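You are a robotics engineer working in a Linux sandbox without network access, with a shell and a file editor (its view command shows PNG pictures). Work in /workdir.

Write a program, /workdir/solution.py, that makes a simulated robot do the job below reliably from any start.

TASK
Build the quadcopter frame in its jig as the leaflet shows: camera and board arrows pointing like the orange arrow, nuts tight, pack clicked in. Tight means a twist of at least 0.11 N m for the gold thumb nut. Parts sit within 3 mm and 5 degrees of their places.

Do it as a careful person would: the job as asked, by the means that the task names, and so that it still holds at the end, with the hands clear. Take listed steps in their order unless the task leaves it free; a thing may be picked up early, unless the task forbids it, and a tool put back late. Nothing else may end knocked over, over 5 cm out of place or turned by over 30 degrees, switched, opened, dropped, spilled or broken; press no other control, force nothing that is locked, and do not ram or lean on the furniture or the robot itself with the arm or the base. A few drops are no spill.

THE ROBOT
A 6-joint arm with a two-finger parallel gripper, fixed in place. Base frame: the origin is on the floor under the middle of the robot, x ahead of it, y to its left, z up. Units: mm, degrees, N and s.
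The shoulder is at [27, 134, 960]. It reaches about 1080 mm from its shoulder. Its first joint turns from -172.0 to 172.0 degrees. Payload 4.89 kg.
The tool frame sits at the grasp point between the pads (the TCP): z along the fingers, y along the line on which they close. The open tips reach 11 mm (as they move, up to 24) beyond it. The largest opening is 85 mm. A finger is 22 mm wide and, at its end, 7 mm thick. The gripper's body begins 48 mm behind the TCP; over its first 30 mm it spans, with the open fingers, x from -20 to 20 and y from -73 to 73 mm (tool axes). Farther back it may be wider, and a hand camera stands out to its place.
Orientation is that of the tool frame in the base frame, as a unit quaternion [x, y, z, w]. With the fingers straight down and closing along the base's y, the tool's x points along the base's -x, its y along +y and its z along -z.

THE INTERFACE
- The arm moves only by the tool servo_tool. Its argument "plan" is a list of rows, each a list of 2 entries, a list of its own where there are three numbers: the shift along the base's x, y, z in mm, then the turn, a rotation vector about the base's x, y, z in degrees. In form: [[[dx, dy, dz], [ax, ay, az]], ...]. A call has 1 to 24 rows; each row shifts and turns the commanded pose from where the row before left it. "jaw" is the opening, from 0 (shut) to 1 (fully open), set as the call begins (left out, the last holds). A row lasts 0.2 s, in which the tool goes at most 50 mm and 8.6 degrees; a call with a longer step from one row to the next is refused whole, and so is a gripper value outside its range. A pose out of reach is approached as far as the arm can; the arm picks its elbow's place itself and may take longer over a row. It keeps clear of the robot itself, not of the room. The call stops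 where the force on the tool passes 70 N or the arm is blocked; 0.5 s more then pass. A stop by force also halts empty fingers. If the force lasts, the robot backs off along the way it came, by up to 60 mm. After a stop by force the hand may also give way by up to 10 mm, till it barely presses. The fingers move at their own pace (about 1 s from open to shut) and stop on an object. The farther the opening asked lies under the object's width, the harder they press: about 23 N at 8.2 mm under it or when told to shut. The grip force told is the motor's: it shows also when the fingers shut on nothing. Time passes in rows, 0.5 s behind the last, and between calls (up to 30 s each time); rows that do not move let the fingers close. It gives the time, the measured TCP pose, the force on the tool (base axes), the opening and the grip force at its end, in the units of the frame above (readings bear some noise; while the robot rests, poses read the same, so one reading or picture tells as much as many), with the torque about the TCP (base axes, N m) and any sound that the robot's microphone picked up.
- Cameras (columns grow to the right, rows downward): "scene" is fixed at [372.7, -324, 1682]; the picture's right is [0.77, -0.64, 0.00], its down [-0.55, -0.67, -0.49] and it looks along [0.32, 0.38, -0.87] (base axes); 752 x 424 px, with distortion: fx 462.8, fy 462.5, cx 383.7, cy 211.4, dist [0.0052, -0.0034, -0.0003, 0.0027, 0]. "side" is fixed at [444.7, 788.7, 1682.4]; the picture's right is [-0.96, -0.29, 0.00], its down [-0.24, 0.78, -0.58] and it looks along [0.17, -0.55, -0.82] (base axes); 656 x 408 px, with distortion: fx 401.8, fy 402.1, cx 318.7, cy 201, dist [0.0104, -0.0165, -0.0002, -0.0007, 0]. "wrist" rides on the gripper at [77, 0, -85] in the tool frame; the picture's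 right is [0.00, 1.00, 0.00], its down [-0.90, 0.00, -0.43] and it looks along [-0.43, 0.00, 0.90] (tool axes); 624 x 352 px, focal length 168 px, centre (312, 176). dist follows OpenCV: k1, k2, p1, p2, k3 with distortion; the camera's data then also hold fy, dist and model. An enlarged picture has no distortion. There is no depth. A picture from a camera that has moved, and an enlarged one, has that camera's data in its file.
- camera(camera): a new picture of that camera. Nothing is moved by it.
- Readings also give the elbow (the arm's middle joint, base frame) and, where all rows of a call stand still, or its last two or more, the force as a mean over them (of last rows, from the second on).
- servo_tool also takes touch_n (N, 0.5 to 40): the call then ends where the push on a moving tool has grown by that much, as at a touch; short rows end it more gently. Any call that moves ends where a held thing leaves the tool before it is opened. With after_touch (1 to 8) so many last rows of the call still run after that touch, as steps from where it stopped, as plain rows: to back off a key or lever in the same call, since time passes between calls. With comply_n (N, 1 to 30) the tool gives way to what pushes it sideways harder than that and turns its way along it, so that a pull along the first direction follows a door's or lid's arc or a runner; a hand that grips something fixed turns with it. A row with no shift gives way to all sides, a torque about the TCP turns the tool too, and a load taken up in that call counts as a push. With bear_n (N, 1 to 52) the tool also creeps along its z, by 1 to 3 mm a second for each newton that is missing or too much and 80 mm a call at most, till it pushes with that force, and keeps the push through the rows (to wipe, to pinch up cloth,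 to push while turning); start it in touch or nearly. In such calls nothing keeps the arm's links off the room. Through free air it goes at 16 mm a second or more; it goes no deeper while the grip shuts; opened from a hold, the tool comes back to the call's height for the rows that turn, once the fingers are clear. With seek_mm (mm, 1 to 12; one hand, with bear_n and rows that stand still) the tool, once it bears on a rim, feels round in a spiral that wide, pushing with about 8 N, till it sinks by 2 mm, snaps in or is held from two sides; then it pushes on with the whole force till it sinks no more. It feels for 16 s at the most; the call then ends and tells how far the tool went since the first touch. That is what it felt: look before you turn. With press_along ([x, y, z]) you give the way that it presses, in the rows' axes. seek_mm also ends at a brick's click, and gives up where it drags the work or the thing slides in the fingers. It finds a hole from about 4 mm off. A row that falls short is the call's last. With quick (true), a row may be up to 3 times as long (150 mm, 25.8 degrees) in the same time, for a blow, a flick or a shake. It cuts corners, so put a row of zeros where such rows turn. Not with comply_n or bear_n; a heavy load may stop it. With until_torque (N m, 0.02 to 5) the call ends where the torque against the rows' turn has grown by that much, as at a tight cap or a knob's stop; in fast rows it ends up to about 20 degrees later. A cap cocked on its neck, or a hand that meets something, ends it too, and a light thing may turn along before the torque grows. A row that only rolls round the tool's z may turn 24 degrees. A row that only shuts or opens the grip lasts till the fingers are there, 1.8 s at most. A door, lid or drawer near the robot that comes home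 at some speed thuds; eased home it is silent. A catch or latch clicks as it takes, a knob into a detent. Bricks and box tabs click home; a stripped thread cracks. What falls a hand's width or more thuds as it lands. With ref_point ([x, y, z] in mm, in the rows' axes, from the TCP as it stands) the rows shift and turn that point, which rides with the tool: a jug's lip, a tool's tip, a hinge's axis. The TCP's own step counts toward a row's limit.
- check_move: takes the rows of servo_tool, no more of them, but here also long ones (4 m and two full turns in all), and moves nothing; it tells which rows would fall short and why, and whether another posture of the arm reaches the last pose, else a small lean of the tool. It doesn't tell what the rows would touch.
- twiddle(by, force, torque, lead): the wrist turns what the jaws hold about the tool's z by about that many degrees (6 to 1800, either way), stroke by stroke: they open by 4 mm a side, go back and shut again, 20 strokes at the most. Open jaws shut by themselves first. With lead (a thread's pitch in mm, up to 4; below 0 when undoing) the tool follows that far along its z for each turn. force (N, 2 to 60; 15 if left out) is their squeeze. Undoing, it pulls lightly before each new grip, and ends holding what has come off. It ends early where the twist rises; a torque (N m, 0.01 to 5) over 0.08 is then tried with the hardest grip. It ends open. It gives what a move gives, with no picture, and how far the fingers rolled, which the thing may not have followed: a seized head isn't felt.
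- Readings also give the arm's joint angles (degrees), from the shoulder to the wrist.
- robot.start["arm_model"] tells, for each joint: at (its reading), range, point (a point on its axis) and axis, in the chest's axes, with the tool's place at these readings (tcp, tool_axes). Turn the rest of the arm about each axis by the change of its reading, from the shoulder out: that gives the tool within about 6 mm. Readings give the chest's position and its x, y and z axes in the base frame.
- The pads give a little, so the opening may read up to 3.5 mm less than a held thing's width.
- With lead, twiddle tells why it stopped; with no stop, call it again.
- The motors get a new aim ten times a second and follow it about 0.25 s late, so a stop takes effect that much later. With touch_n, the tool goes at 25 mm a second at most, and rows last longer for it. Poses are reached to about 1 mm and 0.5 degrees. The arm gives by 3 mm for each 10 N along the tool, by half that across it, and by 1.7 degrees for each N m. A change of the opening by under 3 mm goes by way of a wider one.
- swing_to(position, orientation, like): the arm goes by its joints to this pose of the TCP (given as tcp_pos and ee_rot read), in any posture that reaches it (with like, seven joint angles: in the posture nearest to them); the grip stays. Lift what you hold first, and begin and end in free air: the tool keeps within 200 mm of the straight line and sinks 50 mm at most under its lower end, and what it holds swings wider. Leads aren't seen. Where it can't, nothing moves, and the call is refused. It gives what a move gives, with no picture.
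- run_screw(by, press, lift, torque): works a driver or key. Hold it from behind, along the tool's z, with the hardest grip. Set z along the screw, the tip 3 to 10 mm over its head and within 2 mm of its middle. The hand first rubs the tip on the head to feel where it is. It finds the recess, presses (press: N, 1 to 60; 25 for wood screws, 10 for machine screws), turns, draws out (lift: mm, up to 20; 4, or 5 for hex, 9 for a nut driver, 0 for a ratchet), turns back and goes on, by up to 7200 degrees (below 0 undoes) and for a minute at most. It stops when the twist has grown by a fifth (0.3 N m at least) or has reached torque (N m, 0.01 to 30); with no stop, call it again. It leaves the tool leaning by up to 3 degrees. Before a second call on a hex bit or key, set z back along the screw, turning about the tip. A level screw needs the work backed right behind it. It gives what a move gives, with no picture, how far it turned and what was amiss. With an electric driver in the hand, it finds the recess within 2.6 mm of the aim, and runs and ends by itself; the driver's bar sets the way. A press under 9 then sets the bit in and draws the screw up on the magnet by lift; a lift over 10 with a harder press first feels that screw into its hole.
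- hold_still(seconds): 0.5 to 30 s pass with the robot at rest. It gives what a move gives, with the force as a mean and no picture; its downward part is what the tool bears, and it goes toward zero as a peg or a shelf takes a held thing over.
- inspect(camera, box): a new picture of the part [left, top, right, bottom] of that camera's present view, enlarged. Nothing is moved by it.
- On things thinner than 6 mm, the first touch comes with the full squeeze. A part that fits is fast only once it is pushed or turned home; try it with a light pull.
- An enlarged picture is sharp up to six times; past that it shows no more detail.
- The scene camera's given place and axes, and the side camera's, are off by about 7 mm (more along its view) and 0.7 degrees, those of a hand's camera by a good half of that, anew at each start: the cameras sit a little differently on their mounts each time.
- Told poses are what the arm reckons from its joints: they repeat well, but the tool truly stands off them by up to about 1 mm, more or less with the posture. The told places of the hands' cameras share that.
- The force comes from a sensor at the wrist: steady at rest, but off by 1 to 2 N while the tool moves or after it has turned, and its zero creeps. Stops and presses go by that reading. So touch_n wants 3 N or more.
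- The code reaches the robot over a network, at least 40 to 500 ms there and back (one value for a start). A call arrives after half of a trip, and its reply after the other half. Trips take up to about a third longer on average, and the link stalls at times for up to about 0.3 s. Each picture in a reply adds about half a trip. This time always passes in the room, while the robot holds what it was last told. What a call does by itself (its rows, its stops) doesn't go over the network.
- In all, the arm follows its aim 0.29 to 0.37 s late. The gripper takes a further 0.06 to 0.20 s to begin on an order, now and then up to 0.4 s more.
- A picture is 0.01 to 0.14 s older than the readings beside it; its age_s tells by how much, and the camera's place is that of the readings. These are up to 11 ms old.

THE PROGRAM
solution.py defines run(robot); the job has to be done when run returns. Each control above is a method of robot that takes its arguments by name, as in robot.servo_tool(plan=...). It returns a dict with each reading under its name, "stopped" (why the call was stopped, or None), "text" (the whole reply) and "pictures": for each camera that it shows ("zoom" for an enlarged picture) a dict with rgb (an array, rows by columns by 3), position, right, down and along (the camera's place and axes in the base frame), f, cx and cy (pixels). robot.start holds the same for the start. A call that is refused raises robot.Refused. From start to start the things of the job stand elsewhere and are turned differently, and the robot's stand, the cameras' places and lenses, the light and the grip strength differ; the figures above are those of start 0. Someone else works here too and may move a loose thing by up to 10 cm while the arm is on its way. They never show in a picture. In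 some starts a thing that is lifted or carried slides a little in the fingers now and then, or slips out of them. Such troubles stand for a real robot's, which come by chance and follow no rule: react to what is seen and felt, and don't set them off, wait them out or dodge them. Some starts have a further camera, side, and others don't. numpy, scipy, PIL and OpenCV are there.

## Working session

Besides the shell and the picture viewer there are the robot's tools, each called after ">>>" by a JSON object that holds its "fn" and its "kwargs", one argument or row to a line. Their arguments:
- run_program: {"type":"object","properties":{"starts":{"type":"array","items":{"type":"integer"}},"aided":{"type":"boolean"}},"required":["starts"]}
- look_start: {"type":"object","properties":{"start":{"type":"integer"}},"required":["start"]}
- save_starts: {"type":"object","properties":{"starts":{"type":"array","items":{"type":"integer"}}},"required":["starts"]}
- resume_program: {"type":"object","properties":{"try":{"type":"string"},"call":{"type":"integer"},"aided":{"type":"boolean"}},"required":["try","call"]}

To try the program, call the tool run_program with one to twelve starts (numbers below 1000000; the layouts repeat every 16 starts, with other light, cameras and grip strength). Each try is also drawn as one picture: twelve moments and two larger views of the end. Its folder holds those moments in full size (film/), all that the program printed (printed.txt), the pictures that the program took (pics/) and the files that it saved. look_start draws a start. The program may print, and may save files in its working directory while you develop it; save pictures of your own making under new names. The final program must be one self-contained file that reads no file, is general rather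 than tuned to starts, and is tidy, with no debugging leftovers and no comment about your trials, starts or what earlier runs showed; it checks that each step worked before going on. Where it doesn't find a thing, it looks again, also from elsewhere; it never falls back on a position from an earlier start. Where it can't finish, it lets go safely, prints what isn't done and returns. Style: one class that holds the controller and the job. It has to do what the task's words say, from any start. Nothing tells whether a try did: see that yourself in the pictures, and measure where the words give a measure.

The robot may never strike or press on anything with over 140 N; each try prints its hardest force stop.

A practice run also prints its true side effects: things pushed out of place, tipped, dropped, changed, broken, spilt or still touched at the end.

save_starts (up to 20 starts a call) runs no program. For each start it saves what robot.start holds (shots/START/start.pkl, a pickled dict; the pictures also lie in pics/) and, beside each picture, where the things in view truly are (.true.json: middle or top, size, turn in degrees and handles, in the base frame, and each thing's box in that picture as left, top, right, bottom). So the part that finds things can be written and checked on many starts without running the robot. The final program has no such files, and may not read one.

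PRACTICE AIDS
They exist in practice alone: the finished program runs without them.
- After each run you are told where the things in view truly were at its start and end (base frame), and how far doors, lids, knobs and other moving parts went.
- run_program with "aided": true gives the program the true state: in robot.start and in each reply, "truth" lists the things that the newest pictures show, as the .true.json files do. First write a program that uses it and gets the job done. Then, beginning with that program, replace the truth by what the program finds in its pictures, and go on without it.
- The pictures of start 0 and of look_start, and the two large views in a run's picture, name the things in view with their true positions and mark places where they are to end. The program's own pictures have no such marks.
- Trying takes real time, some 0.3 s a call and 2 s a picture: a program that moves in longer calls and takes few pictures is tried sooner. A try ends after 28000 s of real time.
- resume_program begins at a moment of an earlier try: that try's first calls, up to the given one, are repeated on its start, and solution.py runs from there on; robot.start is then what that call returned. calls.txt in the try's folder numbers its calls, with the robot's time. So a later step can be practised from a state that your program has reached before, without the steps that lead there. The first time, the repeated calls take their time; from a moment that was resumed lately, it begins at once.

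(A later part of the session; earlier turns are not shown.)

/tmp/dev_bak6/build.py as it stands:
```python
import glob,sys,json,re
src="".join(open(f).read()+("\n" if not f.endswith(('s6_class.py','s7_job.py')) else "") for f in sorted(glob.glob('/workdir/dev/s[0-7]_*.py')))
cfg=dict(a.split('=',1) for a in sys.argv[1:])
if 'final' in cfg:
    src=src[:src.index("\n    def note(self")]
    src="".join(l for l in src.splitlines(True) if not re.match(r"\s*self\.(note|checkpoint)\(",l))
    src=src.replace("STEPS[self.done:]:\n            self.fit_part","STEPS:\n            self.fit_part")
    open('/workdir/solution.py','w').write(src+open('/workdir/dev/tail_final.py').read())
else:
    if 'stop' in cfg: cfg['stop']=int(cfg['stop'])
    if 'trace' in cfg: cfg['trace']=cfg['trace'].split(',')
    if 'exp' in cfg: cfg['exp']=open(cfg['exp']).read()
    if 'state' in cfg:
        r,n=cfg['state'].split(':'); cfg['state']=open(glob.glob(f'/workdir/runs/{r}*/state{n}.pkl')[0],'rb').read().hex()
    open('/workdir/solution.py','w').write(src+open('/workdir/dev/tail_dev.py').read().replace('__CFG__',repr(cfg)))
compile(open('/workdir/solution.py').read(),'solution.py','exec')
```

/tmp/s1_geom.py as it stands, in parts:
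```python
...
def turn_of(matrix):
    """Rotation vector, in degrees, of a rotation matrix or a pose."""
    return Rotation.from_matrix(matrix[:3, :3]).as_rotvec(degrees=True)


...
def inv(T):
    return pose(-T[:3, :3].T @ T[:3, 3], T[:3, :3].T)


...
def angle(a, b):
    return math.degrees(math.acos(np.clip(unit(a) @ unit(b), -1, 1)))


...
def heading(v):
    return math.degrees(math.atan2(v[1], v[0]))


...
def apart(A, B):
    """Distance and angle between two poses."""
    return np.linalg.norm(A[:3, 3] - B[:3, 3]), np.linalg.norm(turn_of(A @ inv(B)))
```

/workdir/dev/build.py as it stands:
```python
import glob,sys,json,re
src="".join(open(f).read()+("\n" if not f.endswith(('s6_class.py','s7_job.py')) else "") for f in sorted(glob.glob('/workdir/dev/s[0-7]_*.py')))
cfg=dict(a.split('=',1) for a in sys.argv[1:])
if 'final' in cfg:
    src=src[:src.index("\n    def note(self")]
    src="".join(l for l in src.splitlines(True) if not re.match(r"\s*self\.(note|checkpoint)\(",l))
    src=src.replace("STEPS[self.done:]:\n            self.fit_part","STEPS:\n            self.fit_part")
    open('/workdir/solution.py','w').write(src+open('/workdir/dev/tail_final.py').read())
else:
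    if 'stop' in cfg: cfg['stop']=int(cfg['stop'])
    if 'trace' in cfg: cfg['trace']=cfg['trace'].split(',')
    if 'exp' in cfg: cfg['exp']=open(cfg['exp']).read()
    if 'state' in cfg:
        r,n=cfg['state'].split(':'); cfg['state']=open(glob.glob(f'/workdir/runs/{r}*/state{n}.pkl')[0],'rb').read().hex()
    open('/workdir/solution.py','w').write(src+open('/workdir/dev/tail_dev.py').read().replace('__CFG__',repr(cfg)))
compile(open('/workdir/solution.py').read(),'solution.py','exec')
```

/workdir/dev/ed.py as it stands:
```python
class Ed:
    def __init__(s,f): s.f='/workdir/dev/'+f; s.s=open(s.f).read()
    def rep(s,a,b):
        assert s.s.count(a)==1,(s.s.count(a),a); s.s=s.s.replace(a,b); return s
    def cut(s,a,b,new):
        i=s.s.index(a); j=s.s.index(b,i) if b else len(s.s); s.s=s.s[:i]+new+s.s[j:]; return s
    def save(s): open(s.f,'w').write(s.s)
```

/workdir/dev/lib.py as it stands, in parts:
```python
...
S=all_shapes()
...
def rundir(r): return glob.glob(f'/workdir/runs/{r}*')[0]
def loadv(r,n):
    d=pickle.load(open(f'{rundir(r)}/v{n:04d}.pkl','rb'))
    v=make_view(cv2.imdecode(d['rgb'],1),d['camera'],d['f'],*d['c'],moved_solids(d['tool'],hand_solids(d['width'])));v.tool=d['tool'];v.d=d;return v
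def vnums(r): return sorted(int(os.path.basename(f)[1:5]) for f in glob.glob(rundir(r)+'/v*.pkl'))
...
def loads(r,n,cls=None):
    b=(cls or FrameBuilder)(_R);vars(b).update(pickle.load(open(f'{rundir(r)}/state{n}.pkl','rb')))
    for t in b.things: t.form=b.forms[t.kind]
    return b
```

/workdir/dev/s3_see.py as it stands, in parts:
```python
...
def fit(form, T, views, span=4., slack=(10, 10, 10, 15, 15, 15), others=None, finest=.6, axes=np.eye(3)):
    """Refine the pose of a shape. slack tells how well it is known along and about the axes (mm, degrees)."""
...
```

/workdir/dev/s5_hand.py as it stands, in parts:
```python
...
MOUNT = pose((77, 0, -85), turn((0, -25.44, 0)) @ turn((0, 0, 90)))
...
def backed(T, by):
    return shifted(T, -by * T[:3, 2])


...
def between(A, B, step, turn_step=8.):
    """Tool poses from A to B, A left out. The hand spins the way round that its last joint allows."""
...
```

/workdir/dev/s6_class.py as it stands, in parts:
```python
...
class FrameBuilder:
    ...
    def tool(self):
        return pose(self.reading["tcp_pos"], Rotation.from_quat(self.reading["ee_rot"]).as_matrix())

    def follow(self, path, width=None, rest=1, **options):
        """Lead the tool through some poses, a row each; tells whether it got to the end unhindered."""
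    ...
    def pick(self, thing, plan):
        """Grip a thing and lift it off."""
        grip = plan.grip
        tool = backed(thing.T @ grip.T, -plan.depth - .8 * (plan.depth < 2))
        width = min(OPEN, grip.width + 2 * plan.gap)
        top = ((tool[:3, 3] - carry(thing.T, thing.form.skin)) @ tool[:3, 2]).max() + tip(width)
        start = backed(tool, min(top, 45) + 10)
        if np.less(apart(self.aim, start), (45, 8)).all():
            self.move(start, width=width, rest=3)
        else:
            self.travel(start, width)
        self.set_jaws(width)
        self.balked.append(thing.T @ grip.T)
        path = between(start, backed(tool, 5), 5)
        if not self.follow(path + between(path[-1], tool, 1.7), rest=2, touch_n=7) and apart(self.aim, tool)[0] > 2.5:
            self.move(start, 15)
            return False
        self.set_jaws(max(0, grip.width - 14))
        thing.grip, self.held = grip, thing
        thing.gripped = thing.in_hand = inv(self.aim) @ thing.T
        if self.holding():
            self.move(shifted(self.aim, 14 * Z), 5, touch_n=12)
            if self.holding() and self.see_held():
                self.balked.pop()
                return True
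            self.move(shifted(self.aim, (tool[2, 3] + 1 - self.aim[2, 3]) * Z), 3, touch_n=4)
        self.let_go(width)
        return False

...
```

```bash
cd /workdir/dev; cat > /tmp/t18.py <<'E'
exec(open('/workdir/dev/lib.py').read())
for r in sorted(glob.glob('/workdir/runs/02[12568]_start*')):
    r=os.path.basename(r)
    ns=sorted(int(f.split('state')[1][:-4]) for f in glob.glob(rundir(r)+'/state*'))
    b=loads(r,ns[0]);b2=loads(r,ns[min(1,len(ns)-1)])
    J=b.jig;true=np.r_[np.round((J[0,3]-45)/50)*50+45,np.round(J[1,3]/50)*50,746]
    E=inv(MOUNT)@b.mount
    V=[loadv(r,n) for n in vnums(r)[17:23]]
    for v in V: v.camera=v.tool@b.mount
    f=fit(S['jig'],J,V,1)
    print(r,'jig',(J[:3,3]-true).round(1),'tilt %.2f yaw %.2f'%(angle(J[:3,2],Z),heading(J[:3,0])),'frame',(b2.frame[:3,3]-true-9.7*Z).round(1),'cam',E[:3,3].round(1),turn_of(E).round(2),'score %.2f'%f.score)
E
python /tmp/t18.py
```

```text
021_start14 jig [-0.2 -0.7 -0.1] tilt 0.12 yaw -89.97 frame [-0.5 -0.9 -0.2] cam [1.3 0.3 0.4] [0.09 0.02 0.49] score 0.68
021_start211 jig [-0.6 -0.4  0. ] tilt 0.04 yaw -90.43 frame [-0.5 -1.1  0.2] cam [ 2.2 -3.3  3.2] [ 0.18 -0.13  0.49] score 0.76
021_start212 jig [-0.7 -0.   0.2] tilt 0.05 yaw -90.01 frame [-0.8 -0.5  0. ] cam [0.8 4.2 3.8] [-0.01  0.19  0.43] score 0.72
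021_start214 jig [1.2 0.6 0.2] tilt 0.20 yaw -90.31 frame [1.6 1.1 0.3] cam [ 0.4  3.  -7. ] [0.58 0.01 0.23] score 0.69
021_start215 jig [0.6 0.3 0.4] tilt 0.14 yaw -90.16 frame [0.5 0.4 0.3] cam [ 1.5 -3.4 -9.8] [-0.48 -0.11 -0.17] score 0.67
021_start217 jig [-0.2  0.   0.5] tilt 0.04 yaw -89.88 frame [-0.1 -0.1  0.4] cam [ 0.9  1.2 -7.3] [-0.41  0.21  0.62] score 0.67
021_start219 jig [ 0.2 -0.3  0. ] tilt 0.05 yaw -90.12 frame [ 0.  -0.4  0.1] cam [ 2.1  0.9 -0.6] [ 0.27 -0.22  0.32] score 0.63
021_start223 jig [-0.1  0.4  0.6] tilt 0.03 yaw -90.03 frame [-0.3  0.5  0.1] cam [-0.9 -1.7  0.1] [-0.44  0.33 -0.14] score 0.67
022_start209 jig [-0.9 -1.4  0.9] tilt 0.12 yaw -90.08 frame [-0.7 -0.8  0.6] cam [-1.6 -1.1 -0.7] [-0.59  0.06 -0.13] score 0.77
022_start210 jig [-0.  -0.8  0.2] tilt 0.08 yaw -90.01 frame [-0.1 -0.3 -0. ] cam [-2.9  0.1  5.3] [-0.09  0.08  0.01] score 0.77
022_start216 jig [-0.7 -0.   0.2] tilt 0.22 yaw -90.00 frame [-0.3  0.2 -0.2] cam [ 0.5  1.5 -0.7] [ 0.3   0.05 -0.04] score 0.75
022_start218 jig [-0.4 -0.1  0.5] tilt 0.08 yaw -90.05 frame [-0.  -0.2  0.2] cam [-0.2 -2.8 11.3] [-0.01  0.13  0.1 ] score 0.65
022_start221 jig [0.4 0.5 0.1] tilt 0.18 yaw -90.25 frame [0.3 0.4 0.2] cam [0.5 3.5 5.1] [-0.08  0.23  0.21] score 0.71
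022_start227 jig [-0.4  0.7  0.2] tilt 0.16 yaw -89.90 frame [-1.   1.  -0.1] cam [2.6 1.3 0.1] [-0.14  0.09 -0.08] score 0.73
022_start235 jig [0.7 0.1 0.1] tilt 0.06 yaw -89.94 frame [ 0.8 -0.3 -0.1] cam [-0.1 -4.5  3.8] [-0.01 -0.2  -0.15] score 0.64
022_start239 jig [-0.8 -0.1  0. ] tilt 0.06 yaw -90.00 frame [-0.9 -0.4 -0. ] cam [-0.  -2.5  4. ] [ 0.73 -0.14 -0.21] score 0.69
025_start229 jig [1.  0.8 0.8] tilt 0.19 yaw -90.11 frame [1.3 0.2 0.5] cam [-2.4  0.1 -0.7] [-0.15  0.15  0.27] score 0.70
025_start231 jig [0.7 0.  0.7] tilt 0.15 yaw -90.31 frame [ 0.8 -0.   0.3] cam [5.1 1.1 3.7] [-0.07  0.23  0.16] score 0.62
025_start239 jig [-0.7 -0.1 -0.2] tilt 0.11 yaw -89.94 frame [-0.2  0.5 -0.3] cam [-0.7 -2.8  4.1] [ 0.68  0.02 -0.22] score 0.67
025_start243 jig [ 0.  -0.   0.1] tilt 0.09 yaw -90.05 frame [-0.1 -0.4 -0.4] cam [ 1.  -4.4 -4.1] [0.38 0.43 0.41] score 0.74
025_start251 jig [-0.3 -0.8  1.1] tilt 0.15 yaw -89.96 frame [ 0.  -0.9  1.2] cam [0.1 0.8 0.9] [ 0.27  0.06 -0.1 ] score 0.66
025_start255 jig [ 0.1 -0.6  0.3] tilt 0.08 yaw -90.06 frame [-0.1 -0.7  0.1] cam [-3.4  2.   8.3] [ 0.04 -0.11  0.16] score 0.71
026_start256 jig [-1.  -0.6  0.9] tilt 0.03 yaw -89.85 frame [-0.9 -0.3  0.5] cam [-0.7  2.9 -4.5] [-0.01  0.06 -0.11] score 0.70
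026_start257 jig [-0.6 -0.5  0.3] tilt 0.05 yaw -90.21 frame [-0.  -0.4  0.5] cam [ 1.1  1.1 -8.1] [-0.22 -0.27  0.27] score 0.79
026_start258 jig [ 0.6 -0.3  0.8] tilt 0.26 yaw -89.80 frame [ 0.4 -0.4  0.9] cam [ 1.7 -3.   4. ] [ 0.08  0.02 -0.1 ] score 0.78
026_start260 jig [ 0.4 -1.2  1.1] tilt 0.21 yaw -90.09 frame [ 0.7 -1.7  0.7] cam [ 1.2 -1.3  6. ] [ 0.02  0.01 -0.04] score 0.72
026_start262 jig [-0.5 -0.1  0.7] tilt 0.01 yaw -90.54 frame [-0.4 -0.1  0.4] cam [-1.1 -1.5 -2.3] [ 0.01 -0.13  0.18] score 0.71
026_start264 jig [-0.6  0.  -0.2] tilt 0.05 yaw -90.05 frame [-0.6  0.  -0.2] cam [ 1.6 -1.3 -1.9] [-0.09 -0.59 -0.16] score 0.77
026_start265 jig [0.8 0.1 0.3] tilt 0.14 yaw -90.08 frame [ 0.5 -0.1  0.2] cam [-0.4 -0.   4.6] [-0.38  0.29  0.22] score 0.66
026_start266 jig [ 0.4 -0.4  0.7] tilt 0.05 yaw -90.11 frame [0.9 0.1 0.3] cam [5.3 0.1 0.6] [-0.35  0.3   0.46] score 0.66
028_start272 jig [ 0.5 -0.1  0.4] tilt 0.03 yaw -90.14 frame [ 0.6 -0.   0.4] cam [-1.5 -4.5 -0.5] [ 0.4  -0.27  0.44] score 0.74
028_start273 jig [-0.1  0.3  0.4] tilt 0.13 yaw -89.77 frame [0.4 0.8 0.6] cam [-0.1  3.2  7.8] [-0.26  0.38 -0.06] score 0.77
028_start274 jig [ 0.1 -0.6  0.1] tilt 0.07 yaw -89.81 frame [ 0.6 -0.8 -0.1] cam [-0.4  4.3  4.2] [-0.13 -0.07 -0.04] score 0.76
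028_start276 jig [-0.7 -0.9 -1.1] tilt 0.15 yaw -90.28 frame [-0.5 -1.2 -1.6] cam [ 4.3 -4.3  4.2] [-0.11  0.12  0.2 ] score 0.66
028_start278 jig [ 0.4 -0.3  0.3] tilt 0.12 yaw -90.29 frame [0.6 0.1 0.3] cam [ 0.8 -0.9 -3. ] [-0.19  0.03  0.53] score 0.72
028_start280 jig [-0.3 -0.9  0.4] tilt 0.06 yaw -90.19 frame [-0.  -0.9  0.1] cam [ 0.3 -4.6  3.6] [0.22 0.07 0.19] score 0.78
028_start281 jig [ 0.  -0.8 -0.1] tilt 0.10 yaw -90.33 frame [-0.5 -0.3  0.2] cam [ 0.6 -2.4 -3.3] [ 0.31 -0.36 -0.17] score 0.69
028_start282 jig [-0.6 -0.1 -0.4] tilt 0.07 yaw -89.95 frame [-0.7 -0.2 -0.8] cam [ 1.4 -2.1 -8.8] [-0.36  0.04  0.06] score 0.65
```

```bash
cd /workdir/dev; python - <<'E'
from ed import Ed
e=Ed('s6_class.py')
e.rep('''        """Grip a thing and lift it off."""
''','''        """Grip a thing and lift it off; where a grip has missed before, the fingers feel their way a little deeper."""
''')
e.rep('''        self.balked.append(thing.T @ grip.T)
        path = between(start, backed(tool, 5), 5)
        if not self.follow(path + between(path[-1], tool, 1.7), rest=2, touch_n=7) and apart(self.aim, tool)[0] > 2.5:
''','''        deepest = backed(tool, -2.5 * any(apart(T, tool)[0] < 30 for T in self.balked))
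        self.balked.append(thing.T @ grip.T)
        path = between(start, backed(tool, 5), 5)
        if not self.follow(path + between(path[-1], deepest, 1.7), rest=2, touch_n=7) and (inv(tool) @ self.aim)[2, 3] < -2.5:
''')
e.save()
E
grep -n "balked" s*.py; python build.py tight=0 drops=0.4; cp *.py /tmp/dev_bak6/; python tp.py "[1,3]"
```

```text
s6_class.py:30:        self.things, self.balked = [], []
s6_class.py:430:            failures = sum(np.linalg.norm(tool[:3, 3] - T[:3, 3]) < 7 and abs(tool[:3, 1] @ T[:3, 1]) > .92 for T in self.balked)
s6_class.py:547:        deepest = backed(tool, -2.5 * any(apart(T, tool)[0] < 30 for T in self.balked))
s6_class.py:548:        self.balked.append(thing.T @ grip.T)
s6_class.py:559:                self.balked.pop()
1 [arm] bot arm arm arm/d1.5 arm/l29/g4 cla blu gre pur [aer/p45.0/l12/g2.5/d-0.1] aer/l33/d3.4 cam cli nut nut nut [nut/p15/l15/d3.2] nut pac 13s
3 [arm/p7.5/l11] [nut] [cam] [nut/p15.0/l10/d0.9] bot arm arm [arm/p52.5/l40/d5.0] arm [arm/p15.0/l15] arm cla blu gre pur [aer/p45.0/l52] aer/l33 cam cli/l29 nut nut [nut/p7.5] nut nut/l24 pac 18s
```

>>> {"fn": "run_program", "kwargs": {
  "starts": [289,288,292,291,293,295,299,301]
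}}

```text
start 289: the program ran to its end; ended at 1400 s after 734 calls; force stops 0; side effects: none; picture: runs/029_start289/film.png
truly, at the start (base frame, mm): studded bottom plate middle [718.0, 249.0, 779.0], turned -164.0 degrees; motor arm middle [561.0, 171.0, 768.0], turned -50.0 degrees; motor arm middle [745.0, 466.0, 759.0], turned 18.0 degrees; motor arm middle [711.0, 3.0, 765.0], turned -59.0 degrees; motor arm middle [874.0, 319.0, 763.0], turned 121.0 degrees; red clamp plate middle [815.0, -202.0, 759.0], turned -90.0 degrees; blue speed controller middle [815.0, -295.0, 759.0], turned 0.0 degrees; green flight controller middle [815.0, -378.0, 759.0], turned 90.0 degrees; purple video board middle [735.0, -378.0, 759.0], turned -90.0 degrees; orange camera mount middle [662.0, -126.0, 756.0], turned -97.0 degrees; blue aerial mount middle [946.0, -265.0, 749.0], turned 154.0 degrees; clip plate middle [560.0, -168.0, 765.0], turned -98.0 degrees; gold thumb nut middle [860.0, -102.0, 745.0], turned 37.0 degrees; gold thumb nut middle [637.0, -305.0, 751.0], turned -46.0 degrees; gold thumb nut middle [869.0, -24.0, 745.0], turned 65.0 degrees; gold thumb nut middle [557.0, -371.0, 745.0], turned -83.0 degrees
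truly, at the end (base frame, mm): studded bottom plate middle [745.0, 0.0, 779.0], turned 90.0 degrees; motor arm middle [697.0, -48.0, 778.0], turned -135.0 degrees; motor arm middle [793.0, -48.0, 778.0], turned -44.0 degrees; motor arm middle [793.0, 47.0, 778.0], turned 45.0 degrees; motor arm middle [697.0, 47.0, 778.0], turned 135.0 degrees; red clamp plate middle [745.0, 0.0, 765.0], turned 89.0 degrees; blue speed controller middle [745.0, 0.0, 771.0], turned -90.0 degrees; green flight controller middle [745.0, 0.0, 779.0], turned -90.0 degrees; purple video board middle [745.0, 0.0, 787.0], turned -90.0 degrees; orange camera mount middle [745.0, -77.0, 775.0], turned -91.0 degrees; blue aerial mount middle [745.0, 98.0, 784.0], turned -90.0 degrees; clip plate middle [745.0, 0.0, 799.0], turned -90.0 degrees; gold thumb nut middle [766.0, -70.0, 804.0], turned 29.0 degrees; gold thumb nut middle [766.0, 70.0, 804.0], turned -35.0 degrees; gold thumb nut middle [724.0, 70.0, 804.0], turned 81.0 degrees; gold thumb nut middle [724.0, -70.0, 804.0], turned -86.0 degrees
The frame is built.
done 17 calls 734 time 1399.8 cpu 190.049171847

start 288: the program ran to its end; ended at 1701 s after 907 calls; force stops 0; side effects: none; picture: runs/029_start288/film.png
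truly, at the start (base frame, mm): studded bottom plate middle [626.0, 173.0, 776.0], turned 11.0 degrees; motor arm middle [786.0, 463.0, 775.0], turned -171.0 degrees; motor arm middle [750.0, 640.0, 759.0], turned -31.0 degrees; motor arm middle [555.0, 306.0, 772.0], turned 167.0 degrees; motor arm middle [830.0, 309.0, 765.0], turned 57.0 degrees; red clamp plate middle [815.0, -52.0, 759.0], turned -90.0 degrees; blue speed controller middle [815.0, -145.0, 759.0], turned 0.0 degrees; green flight controller middle [815.0, -228.0, 759.0], turned 90.0 degrees; purple video board middle [735.0, -228.0, 759.0], turned -90.0 degrees; orange camera mount middle [967.0, -112.0, 756.0], turned 82.0 degrees; blue aerial mount middle [780.0, 44.0, 753.0], turned -146.0 degrees; clip plate middle [536.0, 16.0, 762.0], turned -75.0 degrees; gold thumb nut middle [691.0, -171.0, 751.0], turned 156.0 degrees; gold thumb nut middle [696.0, 45.0, 751.0], turned -105.0 degrees; gold thumb nut middle [562.0, -100.0, 745.0], turned -161.0 degrees; gold thumb nut middle [899.0, -204.0, 745.0], turned -71.0 degrees
truly, at the end (base frame, mm): studded bottom plate middle [746.0, 150.0, 779.0], turned 90.0 degrees; motor arm middle [697.0, 197.0, 778.0], turned 135.0 degrees; motor arm middle [793.0, 198.0, 778.0], turned 46.0 degrees; motor arm middle [698.0, 102.0, 778.0], turned -135.0 degrees; motor arm middle [793.0, 102.0, 778.0], turned -45.0 degrees; red clamp plate middle [746.0, 150.0, 765.0], turned -89.0 degrees; blue speed controller middle [746.0, 150.0, 771.0], turned -90.0 degrees; green flight controller middle [746.0, 150.0, 779.0], turned -90.0 degrees; purple video board middle [746.0, 150.0, 787.0], turned -90.0 degrees; orange camera mount middle [746.0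, 73.0, 775.0], turned -90.0 degrees; blue aerial mount middle [746.0, 248.0, 784.0], turned -90.0 degrees; clip plate middle [746.0, 149.0, 799.0], turned -90.0 degrees; gold thumb nut middle [767.0, 220.0, 804.0], turned -176.0 degrees; gold thumb nut middle [767.0, 80.0, 804.0], turned -21.0 degrees; gold thumb nut middle [725.0, 80.0, 804.0], turned -125.0 degrees; gold thumb nut middle [725.0, 220.0, 804.0], turned -40.0 degrees
The frame is built.
done 17 calls 907 time 1701.3 cpu 234.784702786

start 292: the program ran to its end; ended at 1073 s after 485 calls; force stops 0; side effects: none; picture: runs/029_start292/film.png
truly, at the start (base frame, mm): studded bottom plate middle [664.0, 260.0, 781.0], turned -92.0 degrees; motor arm middle [907.0, 603.0, 759.0], turned 171.0 degrees; motor arm middle [860.0, 435.0, 769.0], turned -171.0 degrees; motor arm middle [876.0, 115.0, 771.0], turned -36.0 degrees; motor arm middle [747.0, 352.0, 764.0], turned -87.0 degrees; red clamp plate middle [915.0, -102.0, 759.0], turned -90.0 degrees; blue speed controller middle [915.0, -195.0, 759.0], turned 0.0 degrees; green flight controller middle [915.0, -278.0, 759.0], turned 90.0 degrees; purple video board middle [835.0, -278.0, 759.0], turned -90.0 degrees; orange camera mount middle [660.0, -228.0, 756.0], turned 155.0 degrees; blue aerial mount middle [650.0, -405.0, 749.0], turned 81.0 degrees; clip plate middle [698.0, 52.0, 760.0], turned -10.0 degrees; gold thumb nut middle [869.0, -342.0, 747.0], turned 6.0 degrees; gold thumb nut middle [651.0, -116.0, 745.0], turned -73.0 degrees; gold thumb nut middle [688.0, -132.0, 745.0], turned -10.0 degrees; gold thumb nut middle [792.0, 115.0, 751.0], turned -114.0 degrees
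truly, at the end (base frame, mm): studded bottom plate middle [845.0, 100.0, 779.0], turned -90.0 degrees; motor arm middle [735.0, 308.0, 759.0], turned -90.0 degrees; motor arm middle [835.0, 444.0, 765.0], turned -178.0 degrees; motor arm middle [893.0, 52.0, 778.0], turned -45.0 degrees; motor arm middle [650.0, -150.0, 759.0], turned -35.0 degrees; red clamp plate middle [915.0, -102.0, 759.0], turned -90.0 degrees; blue speed controller middle [915.0, -195.0, 759.0], turned 0.0 degrees; green flight controller middle [915.0, -278.0, 759.0], turned 90.0 degrees; purple video board middle [835.0, -278.0, 759.0], turned -90.0 degrees; orange camera mount middle [660.0, -228.0, 756.0], turned 155.0 degrees; blue aerial mount middle [650.0, -405.0, 749.0], turned 81.0 degrees; clip plate middle [663.0, 483.0, 747.0], turned 90.0 degrees; gold thumb nut middle [869.0, -342.0, 747.0], turned 6.0 degrees; gold thumb nut middle [651.0, -116.0, 745.0], turned -73.0 degrees; gold thumb nut middle [688.0, -132.0, 745.0], turned -10.0 degrees; gold thumb nut middle [821.0, 259.0, 745.0], turned -136.0 degrees
Stopped, as the arm could not be fitted. Not fitted: arm, arm, arm, clamp, blue, green, purple, aerial, camera, clip, nut, nut, nut, nut, pack
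done 2 calls 485 time 1073.3 cpu 182.244656165

start 291: the program ran to its end; ended at 2877 s after 1548 calls; force stops 0; side effects: none; picture: runs/029_start291/film.png
truly, at the start (base frame, mm): studded bottom plate middle [592.0, 218.0, 781.0], turned -105.0 degrees; motor arm middle [870.0, 588.0, 759.0], turned -157.0 degrees; motor arm middle [755.0, 250.0, 751.0], turned -176.0 degrees; motor arm middle [774.0, 518.0, 765.0], turned -2.0 degrees; motor arm middle [786.0, 101.0, 769.0], turned -118.0 degrees; red clamp plate middle [865.0, -102.0, 759.0], turned -90.0 degrees; blue speed controller middle [865.0, -195.0, 759.0], turned 0.0 degrees; green flight controller middle [865.0, -278.0, 759.0], turned 90.0 degrees; purple video board middle [785.0, -278.0, 759.0], turned -90.0 degrees; orange camera mount middle [903.0, 85.0, 756.0], turned -162.0 degrees; blue aerial mount middle [1044.0, -310.0, 749.0], turned -124.0 degrees; clip plate middle [633.0, -24.0, 760.0], turned 90.0 degrees; gold thumb nut middle [764.0, 200.0, 751.0], turned -82.0 degrees; gold thumb nut middle [965.0, -231.0, 745.0], turned -131.0 degrees; gold thumb nut middle [819.0, 6.0, 751.0], turned -109.0 degrees; gold thumb nut middle [729.0, -384.0, 745.0], turned 94.0 degrees
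truly, at the end (base frame, mm): studded bottom plate middle [795.0, 100.0, 779.0], turned -90.0 degrees; motor arm middle [748.0, 50.0, 778.0], turned -132.0 degrees; motor arm middle [747.0, 148.0, 778.0], turned 135.0 degrees; motor arm middle [842.0, 52.0, 778.0], turned -45.0 degrees; motor arm middle [841.0, 149.0, 778.0], turned 48.0 degrees; red clamp plate middle [795.0, 99.0, 765.0], turned 90.0 degrees; blue speed controller middle [795.0, 99.0, 771.0], turned -90.0 degrees; green flight controller middle [795.0, 99.0, 779.0], turned -90.0 degrees; purple video board middle [795.0, 99.0, 787.0], turned -90.0 degrees; orange camera mount middle [795.0, 23.0, 775.0], turned -90.0 degrees; blue aerial mount middle [795.0, 198.0, 784.0], turned -90.0 degrees; clip plate middle [795.0, 99.0, 799.0], turned 90.0 degrees; gold thumb nut middle [816.0, 30.0, 804.0], turned 25.0 degrees; gold thumb nut middle [774.0, 29.0, 804.0], turned 98.0 degrees; gold thumb nut middle [774.0, 169.0, 804.0], turned 44.0 degrees; gold thumb nut middle [816.0, 170.0, 804.0], turned 129.0 degrees
Stopped, as the pack could not be fitted. Not fitted: pack
done 16 calls 1548 time 2876.5 cpu 272.566212986

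start 293: the program ran to its end; ended at 1572 s after 716 calls; force stops 0; side effects: none; picture: runs/029_start293/film.png
truly, at the start (base frame, mm): studded bottom plate middle [617.0, 265.0, 778.0], turned -35.0 degrees; motor arm middle [869.0, 599.0, 766.0], turned 155.0 degrees; motor arm middle [695.0, 566.0, 765.0], turned 41.0 degrees; motor arm middle [867.0, 432.0, 775.0], turned 174.0 degrees; motor arm middle [645.0, 450.0, 763.0], turned 35.0 degrees; red clamp plate middle [865.0, -52.0, 759.0], turned -90.0 degrees; blue speed controller middle [865.0, -145.0, 759.0], turned 0.0 degrees; green flight controller middle [865.0, -228.0, 759.0], turned 90.0 degrees; purple video board middle [785.0, -228.0, 759.0], turned -90.0 degrees; orange camera mount middle [804.0, 263.0, 756.0], turned -87.0 degrees; blue aerial mount middle [600.0, -163.0, 749.0], turned 44.0 degrees; clip plate middle [687.0, 107.0, 763.0], turned 9.0 degrees; gold thumb nut middle [721.0, -237.0, 751.0], turned -91.0 degrees; gold thumb nut middle [695.0, 234.0, 751.0], turned -24.0 degrees; gold thumb nut middle [707.0, 12.0, 745.0], turned 38.0 degrees; gold thumb nut middle [761.0, -52.0, 751.0], turned 41.0 degrees
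truly, at the end (base frame, mm): studded bottom plate middle [795.0, 150.0, 779.0], turned -90.0 degrees; motor arm middle [608.0, 457.0, 759.0], turned -102.0 degrees; motor arm middle [747.0, 199.0, 778.0], turned 133.0 degrees; motor arm middle [843.0, 198.0, 778.0], turned 45.0 degrees; motor arm middle [843.0, 102.0, 778.0], turned -45.0 degrees; red clamp plate middle [865.0, -52.0, 759.0], turned -90.0 degrees; blue speed controller middle [865.0, -145.0, 759.0], turned 0.0 degrees; green flight controller middle [865.0, -228.0, 759.0], turned 90.0 degrees; purple video board middle [785.0, -228.0, 759.0], turned -90.0 degrees; orange camera mount middle [628.0, -232.0, 755.0], turned 104.0 degrees; blue aerial mount middle [600.0, -163.0, 749.0], turned 44.0 degrees; clip plate middle [689.0, -344.0, 747.0], turned -180.0 degrees; gold thumb nut middle [721.0, -237.0, 751.0], turned -91.0 degrees; gold thumb nut middle [780.0, 295.0, 745.0], turned -27.0 degrees; gold thumb nut middle [707.0, 12.0, 745.0], turned 38.0 degrees; gold thumb nut middle [761.0, -52.0, 751.0], turned 41.0 degrees
Stopped, as the arm could not be fitted. Not fitted: arm, arm, clamp, blue, green, purple, aerial, camera, clip, nut, nut, nut, nut, pack
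done 3 calls 716 time 1571.9 cpu 220.153766615

start 295: the program ran to its end; ended at 1080 s after 544 calls; force stops 0; side effects: none; picture: runs/029_start295/film.png
truly, at the start (base frame, mm): studded bottom plate middle [602.0, 186.0, 778.0], turned -166.0 degrees; motor arm middle [749.0, 439.0, 765.0], turned -91.0 degrees; motor arm middle [598.0, 466.0, 762.0], turned -64.0 degrees; motor arm middle [878.0, 218.0, 751.0], turned -82.0 degrees; motor arm middle [812.0, 74.0, 765.0], turned 73.0 degrees; red clamp plate middle [815.0, -102.0, 759.0], turned -90.0 degrees; blue speed controller middle [815.0, -195.0, 759.0], turned 0.0 degrees; green flight controller middle [815.0, -278.0, 759.0], turned 90.0 degrees; purple video board middle [735.0, -278.0, 759.0], turned -90.0 degrees; orange camera mount middle [709.0, -405.0, 756.0], turned -109.0 degrees; blue aerial mount middle [664.0, 46.0, 762.0], turned 79.0 degrees; clip plate middle [547.0, -215.0, 747.0], turned 67.0 degrees; gold thumb nut middle [796.0, -43.0, 748.0], turned 162.0 degrees; gold thumb nut middle [868.0, -27.0, 745.0], turned 107.0 degrees; gold thumb nut middle [679.0, 135.0, 751.0], turned -111.0 degrees; gold thumb nut middle [870.0, 60.0, 745.0], turned -152.0 degrees
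truly, at the end (base frame, mm): studded bottom plate middle [746.0, 99.0, 779.0], turned 90.0 degrees; motor arm middle [793.0, 147.0, 778.0], turned 45.0 degrees; motor arm middle [698.0, 147.0, 778.0], turned 135.0 degrees; motor arm middle [697.0, 52.0, 778.0], turned -135.0 degrees; motor arm middle [795.0, 53.0, 778.0], turned -42.0 degrees; red clamp plate middle [788.0, -5.0, 754.0], turned -80.0 degrees; blue speed controller middle [815.0, -195.0, 759.0], turned 0.0 degrees; green flight controller middle [815.0, -278.0, 759.0], turned 90.0 degrees; purple video board middle [735.0, -278.0, 759.0], turned -90.0 degrees; orange camera mount middle [709.0, -405.0, 756.0], turned -109.0 degrees; blue aerial mount middle [587.0, -348.0, 749.0], turned -90.0 degrees; clip plate middle [547.0, -215.0, 747.0], turned 67.0 degrees; gold thumb nut middle [649.0, -413.0, 745.0], turned 68.0 degrees; gold thumb nut middle [868.0, -27.0, 745.0], turned 107.0 degrees; gold thumb nut middle [576.0, 355.0, 745.0], turned 98.0 degrees; gold thumb nut middle [870.0, 60.0, 745.0], turned -152.0 degrees
Stopped, as the clamp could not be fitted. Not fitted: clamp, blue, green, purple, aerial, camera, clip, nut, nut, nut, nut, pack
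done 5 calls 544 time 1079.7 cpu 182.834720364

start 299: the program ran to its end; ended at 1357 s after 725 calls; force stops 0; side effects: none; picture: runs/029_start299/film.png
truly, at the start (base frame, mm): studded bottom plate middle [656.0, 178.0, 769.0], turned -4.0 degrees; motor arm middle [909.0, 406.0, 766.0], turned 106.0 degrees; motor arm middle [814.0, 377.0, 774.0], turned -45.0 degrees; motor arm middle [759.0, 254.0, 770.0], turned -176.0 degrees; motor arm middle [919.0, 200.0, 765.0], turned 125.0 degrees; red clamp plate middle [915.0, -206.0, 759.0], turned -90.0 degrees; blue speed controller middle [915.0, -299.0, 759.0], turned 0.0 degrees; green flight controller middle [915.0, -382.0, 759.0], turned 90.0 degrees; purple video board middle [835.0, -382.0, 759.0], turned -90.0 degrees; orange camera mount middle [855.0, -270.0, 762.0], turned 174.0 degrees; blue aerial mount middle [840.0, -467.0, 750.0], turned 137.0 degrees; clip plate middle [790.0, 23.0, 765.0], turned -55.0 degrees; gold thumb nut middle [749.0, -367.0, 751.0], turned -33.0 degrees; gold thumb nut middle [993.0, 34.0, 745.0], turned 49.0 degrees; gold thumb nut middle [792.0, -133.0, 745.0], turned 78.0 degrees; gold thumb nut middle [656.0, -261.0, 745.0], turned -112.0 degrees
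truly, at the end (base frame, mm): studded bottom plate middle [845.0, 0.0, 779.0], turned -90.0 degrees; motor arm middle [893.0, 47.0, 778.0], turned 45.0 degrees; motor arm middle [797.0, -48.0, 778.0], turned -135.0 degrees; motor arm middle [893.0, -48.0, 778.0], turned -45.0 degrees; motor arm middle [798.0, 48.0, 778.0], turned 134.0 degrees; red clamp plate middle [845.0, -1.0, 765.0], turned -90.0 degrees; blue speed controller middle [845.0, -1.0, 771.0], turned -90.0 degrees; green flight controller middle [846.0, 0.0, 779.0], turned -90.0 degrees; purple video board middle [854.0, -238.0, 764.0], turned -101.0 degrees; orange camera mount middle [831.0, -223.0, 762.0], turned 161.0 degrees; blue aerial mount middle [840.0, -467.0, 750.0], turned 137.0 degrees; clip plate middle [659.0, -398.0, 747.0], turned 90.0 degrees; gold thumb nut middle [749.0, -367.0, 751.0], turned -33.0 degrees; gold thumb nut middle [993.0, 34.0, 745.0], turned 49.0 degrees; gold thumb nut middle [792.0, -133.0, 745.0], turned 78.0 degrees; gold thumb nut middle [656.0, -261.0, 745.0], turned -112.0 degrees
Stopped, as no purple is to be found. Not fitted: purple, aerial, camera, clip, nut, nut, nut, nut, pack
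done 8 calls 725 time 1356.8 cpu 256.750139094

start 301: the program ran to its end; ended at 1270 s after 646 calls; force stops 0; side effects: none; picture: runs/029_start301/film.png
truly, at the start (base frame, mm): studded bottom plate middle [588.0, 212.0, 773.0], turned 104.0 degrees; motor arm middle [849.0, 397.0, 775.0], turned 162.0 degrees; motor arm middle [776.0, 297.0, 775.0], turned 80.0 degrees; motor arm middle [737.0, -7.0, 765.0], turned -111.0 degrees; motor arm middle [884.0, -4.0, 765.0], turned -108.0 degrees; red clamp plate middle [855.0, -192.0, 759.0], turned -90.0 degrees; blue speed controller middle [855.0, -285.0, 759.0], turned 0.0 degrees; green flight controller middle [856.0, -368.0, 759.0], turned 90.0 degrees; purple video board middle [776.0, -368.0, 759.0], turned -90.0 degrees; orange camera mount middle [739.0, -268.0, 762.0], turned -156.0 degrees; blue aerial mount middle [753.0, -451.0, 750.0], turned 52.0 degrees; clip plate middle [568.0, -233.0, 757.0], turned -93.0 degrees; gold thumb nut middle [750.0, 107.0, 751.0], turned 104.0 degrees; gold thumb nut middle [925.0, 28.0, 745.0], turned -87.0 degrees; gold thumb nut middle [963.0, -416.0, 745.0], turned 133.0 degrees; gold thumb nut middle [621.0, -418.0, 745.0], turned -104.0 degrees
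truly, at the end (base frame, mm): studded bottom plate middle [795.0, 0.0, 779.0], turned 90.0 degrees; motor arm middle [843.0, 48.0, 778.0], turned 44.0 degrees; motor arm middle [747.0, -48.0, 778.0], turned -135.0 degrees; motor arm middle [747.0, 48.0, 778.0], turned 135.0 degrees; motor arm middle [843.0, -48.0, 778.0], turned -46.0 degrees; red clamp plate middle [795.0, 0.0, 765.0], turned -89.0 degrees; blue speed controller middle [795.0, 0.0, 771.0], turned -90.0 degrees; green flight controller middle [795.0, 0.0, 779.0], turned -90.0 degrees; purple video board middle [795.0, 0.0, 787.0], turned -90.0 degrees; orange camera mount middle [795.0, -77.0, 775.0], turned -90.0 degrees; blue aerial mount middle [794.0, 98.0, 784.0], turned -89.0 degrees; clip plate middle [794.0, 0.0, 799.0], turned -90.0 degrees; gold thumb nut middle [816.0, -70.0, 804.0], turned 131.0 degrees; gold thumb nut middle [774.0, 70.0, 804.0], turned -90.0 degrees; gold thumb nut middle [963.0, -416.0, 745.0], turned 133.0 degrees; gold thumb nut middle [747.0, -74.0, 753.0], turned -144.0 degrees
Stopped, as the nut could not be fitted. Not fitted: nut, nut, pack
done 14 calls 646 time 1269.6 cpu 222.919016947
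```

```bash
cd /workdir/dev; python sm.py 029 | cut -c1-260 | head -120; wc -l s*.py
```

```text
== 029_start288
EXFAIL(arm)@103 park(nut) park(aer) bottom| [thud]@181 DROP(arm [-130  86  88])@182 park(arm) arm| [thud]@234 DROP(arm [-170  39  88])@235 SLIP@255 INSFAIL@255 ASIDE@256 EXFAIL(arm)@260 SLIP@284 park(arm) park(arm) SLIP@317 PICKFAIL(arm)@317 STOP@337 SOUGHT2.6
== 029_start289
park(arm) bottom| [thud]@139 DROP(arm [48 48 89])@140 EXFAIL(arm)@145 STOP@173 SOUGHT0.2 arm| [thud]@189 DROP(arm [-83 19 89])@190 EXFAIL(arm)@195 arm| arm| arm| DROP(cla [ 0 0 78])@278 EXFAIL(cla)@283 park(cla) clamp| blue| green| DROP(pur [42 -1 74])@383 EXF
== 029_start291
park(nut) park(nut) park(arm) park(cam) bottom| arm| DROP(arm [-47 48 88])@224 EXFAIL(arm)@229 park(arm) park(arm) arm| arm| park(arm) DROP(arm [-334 -97  88])@342 EXFAIL(arm)@347 park(arm) arm| DROP(cla [ 1 -0 77])@407 park(cla) clamp| DROP(blu [99 24 74])@47
== 029_start292
EXFAIL(arm)@63 ...x4 park(nut) park(arm) EXFAIL(arm)@136 EXFAIL(arm)@140 EXFAIL(arm)@144 bottom| DROP(arm [48 48 91])@187 EXFAIL(arm)@212 EXFAIL(arm)@216 park(arm) arm| park(arm) park(arm) park(arm) park(arm) park(arm) park(arm) park(arm) park(arm) park(arm) p
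== 029_start293
park(cli) park(bot) SLIP@100 park(cam) EXFAIL(cam)@106 park(nut) park(cam) STOP@213 SOUGHT-0.3 bottom| [thud]@241 DROP(arm [-334 -69  88])@242 EXFAIL(arm)@247 SLIP@266 INSFAIL@266 ASIDE@267 EXFAIL(arm)@271 arm| park(arm) DROP(arm [-48 48 88])@328 EXFAIL(arm)@3
== 029_start295
park(nut) park(aer) park(arm) i5.0 SOUGHT0.7 bottom| arm| DROP(arm [-48 48 97])@210 EXFAIL(arm)@215 park(arm) arm| park(arm) DROP(arm [-310 -104  88])@296 EXFAIL(arm)@301 park(arm) arm| EXFAIL(arm)@349 park(arm) [thud]@389 DROP(arm [-107 -93  88])@390 EXFAIL(a
== 029_start299
park(cli) bottom| DROP(arm [48 48 93])@165 EXFAIL(arm)@170 arm| park(arm) [thud]@237 DROP(arm [-296 -74  88])@238 park(arm) arm| park(arm) DROP(arm [-61 -50 89])@309 park(arm) arm| park(arm) DROP(arm [-14 -60 89])@382 park(arm) arm| clamp| blue| DROP(gre [189 
== 029_start301
park(nut) park(arm) park(arm) DROP(bot [-30 -30 79])@140 bottom| arm| [thud]@217 DROP(arm [-174  15  88])@218 EXFAIL(arm)@223 arm| arm| park(arm) arm| clamp| DROP(blu [48 10 74])@344 park(blu) park(blu) blue| DROP(gre [223 37 73])@419 green| purple| aerial| ca
   10 s0_head.py
   70 s1_geom.py
  317 s2_shape.py
  177 s3_see.py
  193 s4_find.py
  154 s5_hand.py
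  595 s6_class.py
  222 s7_job.py
   30 sm.py
    7 sv.py
    8 sv2.py
 1783 total
```

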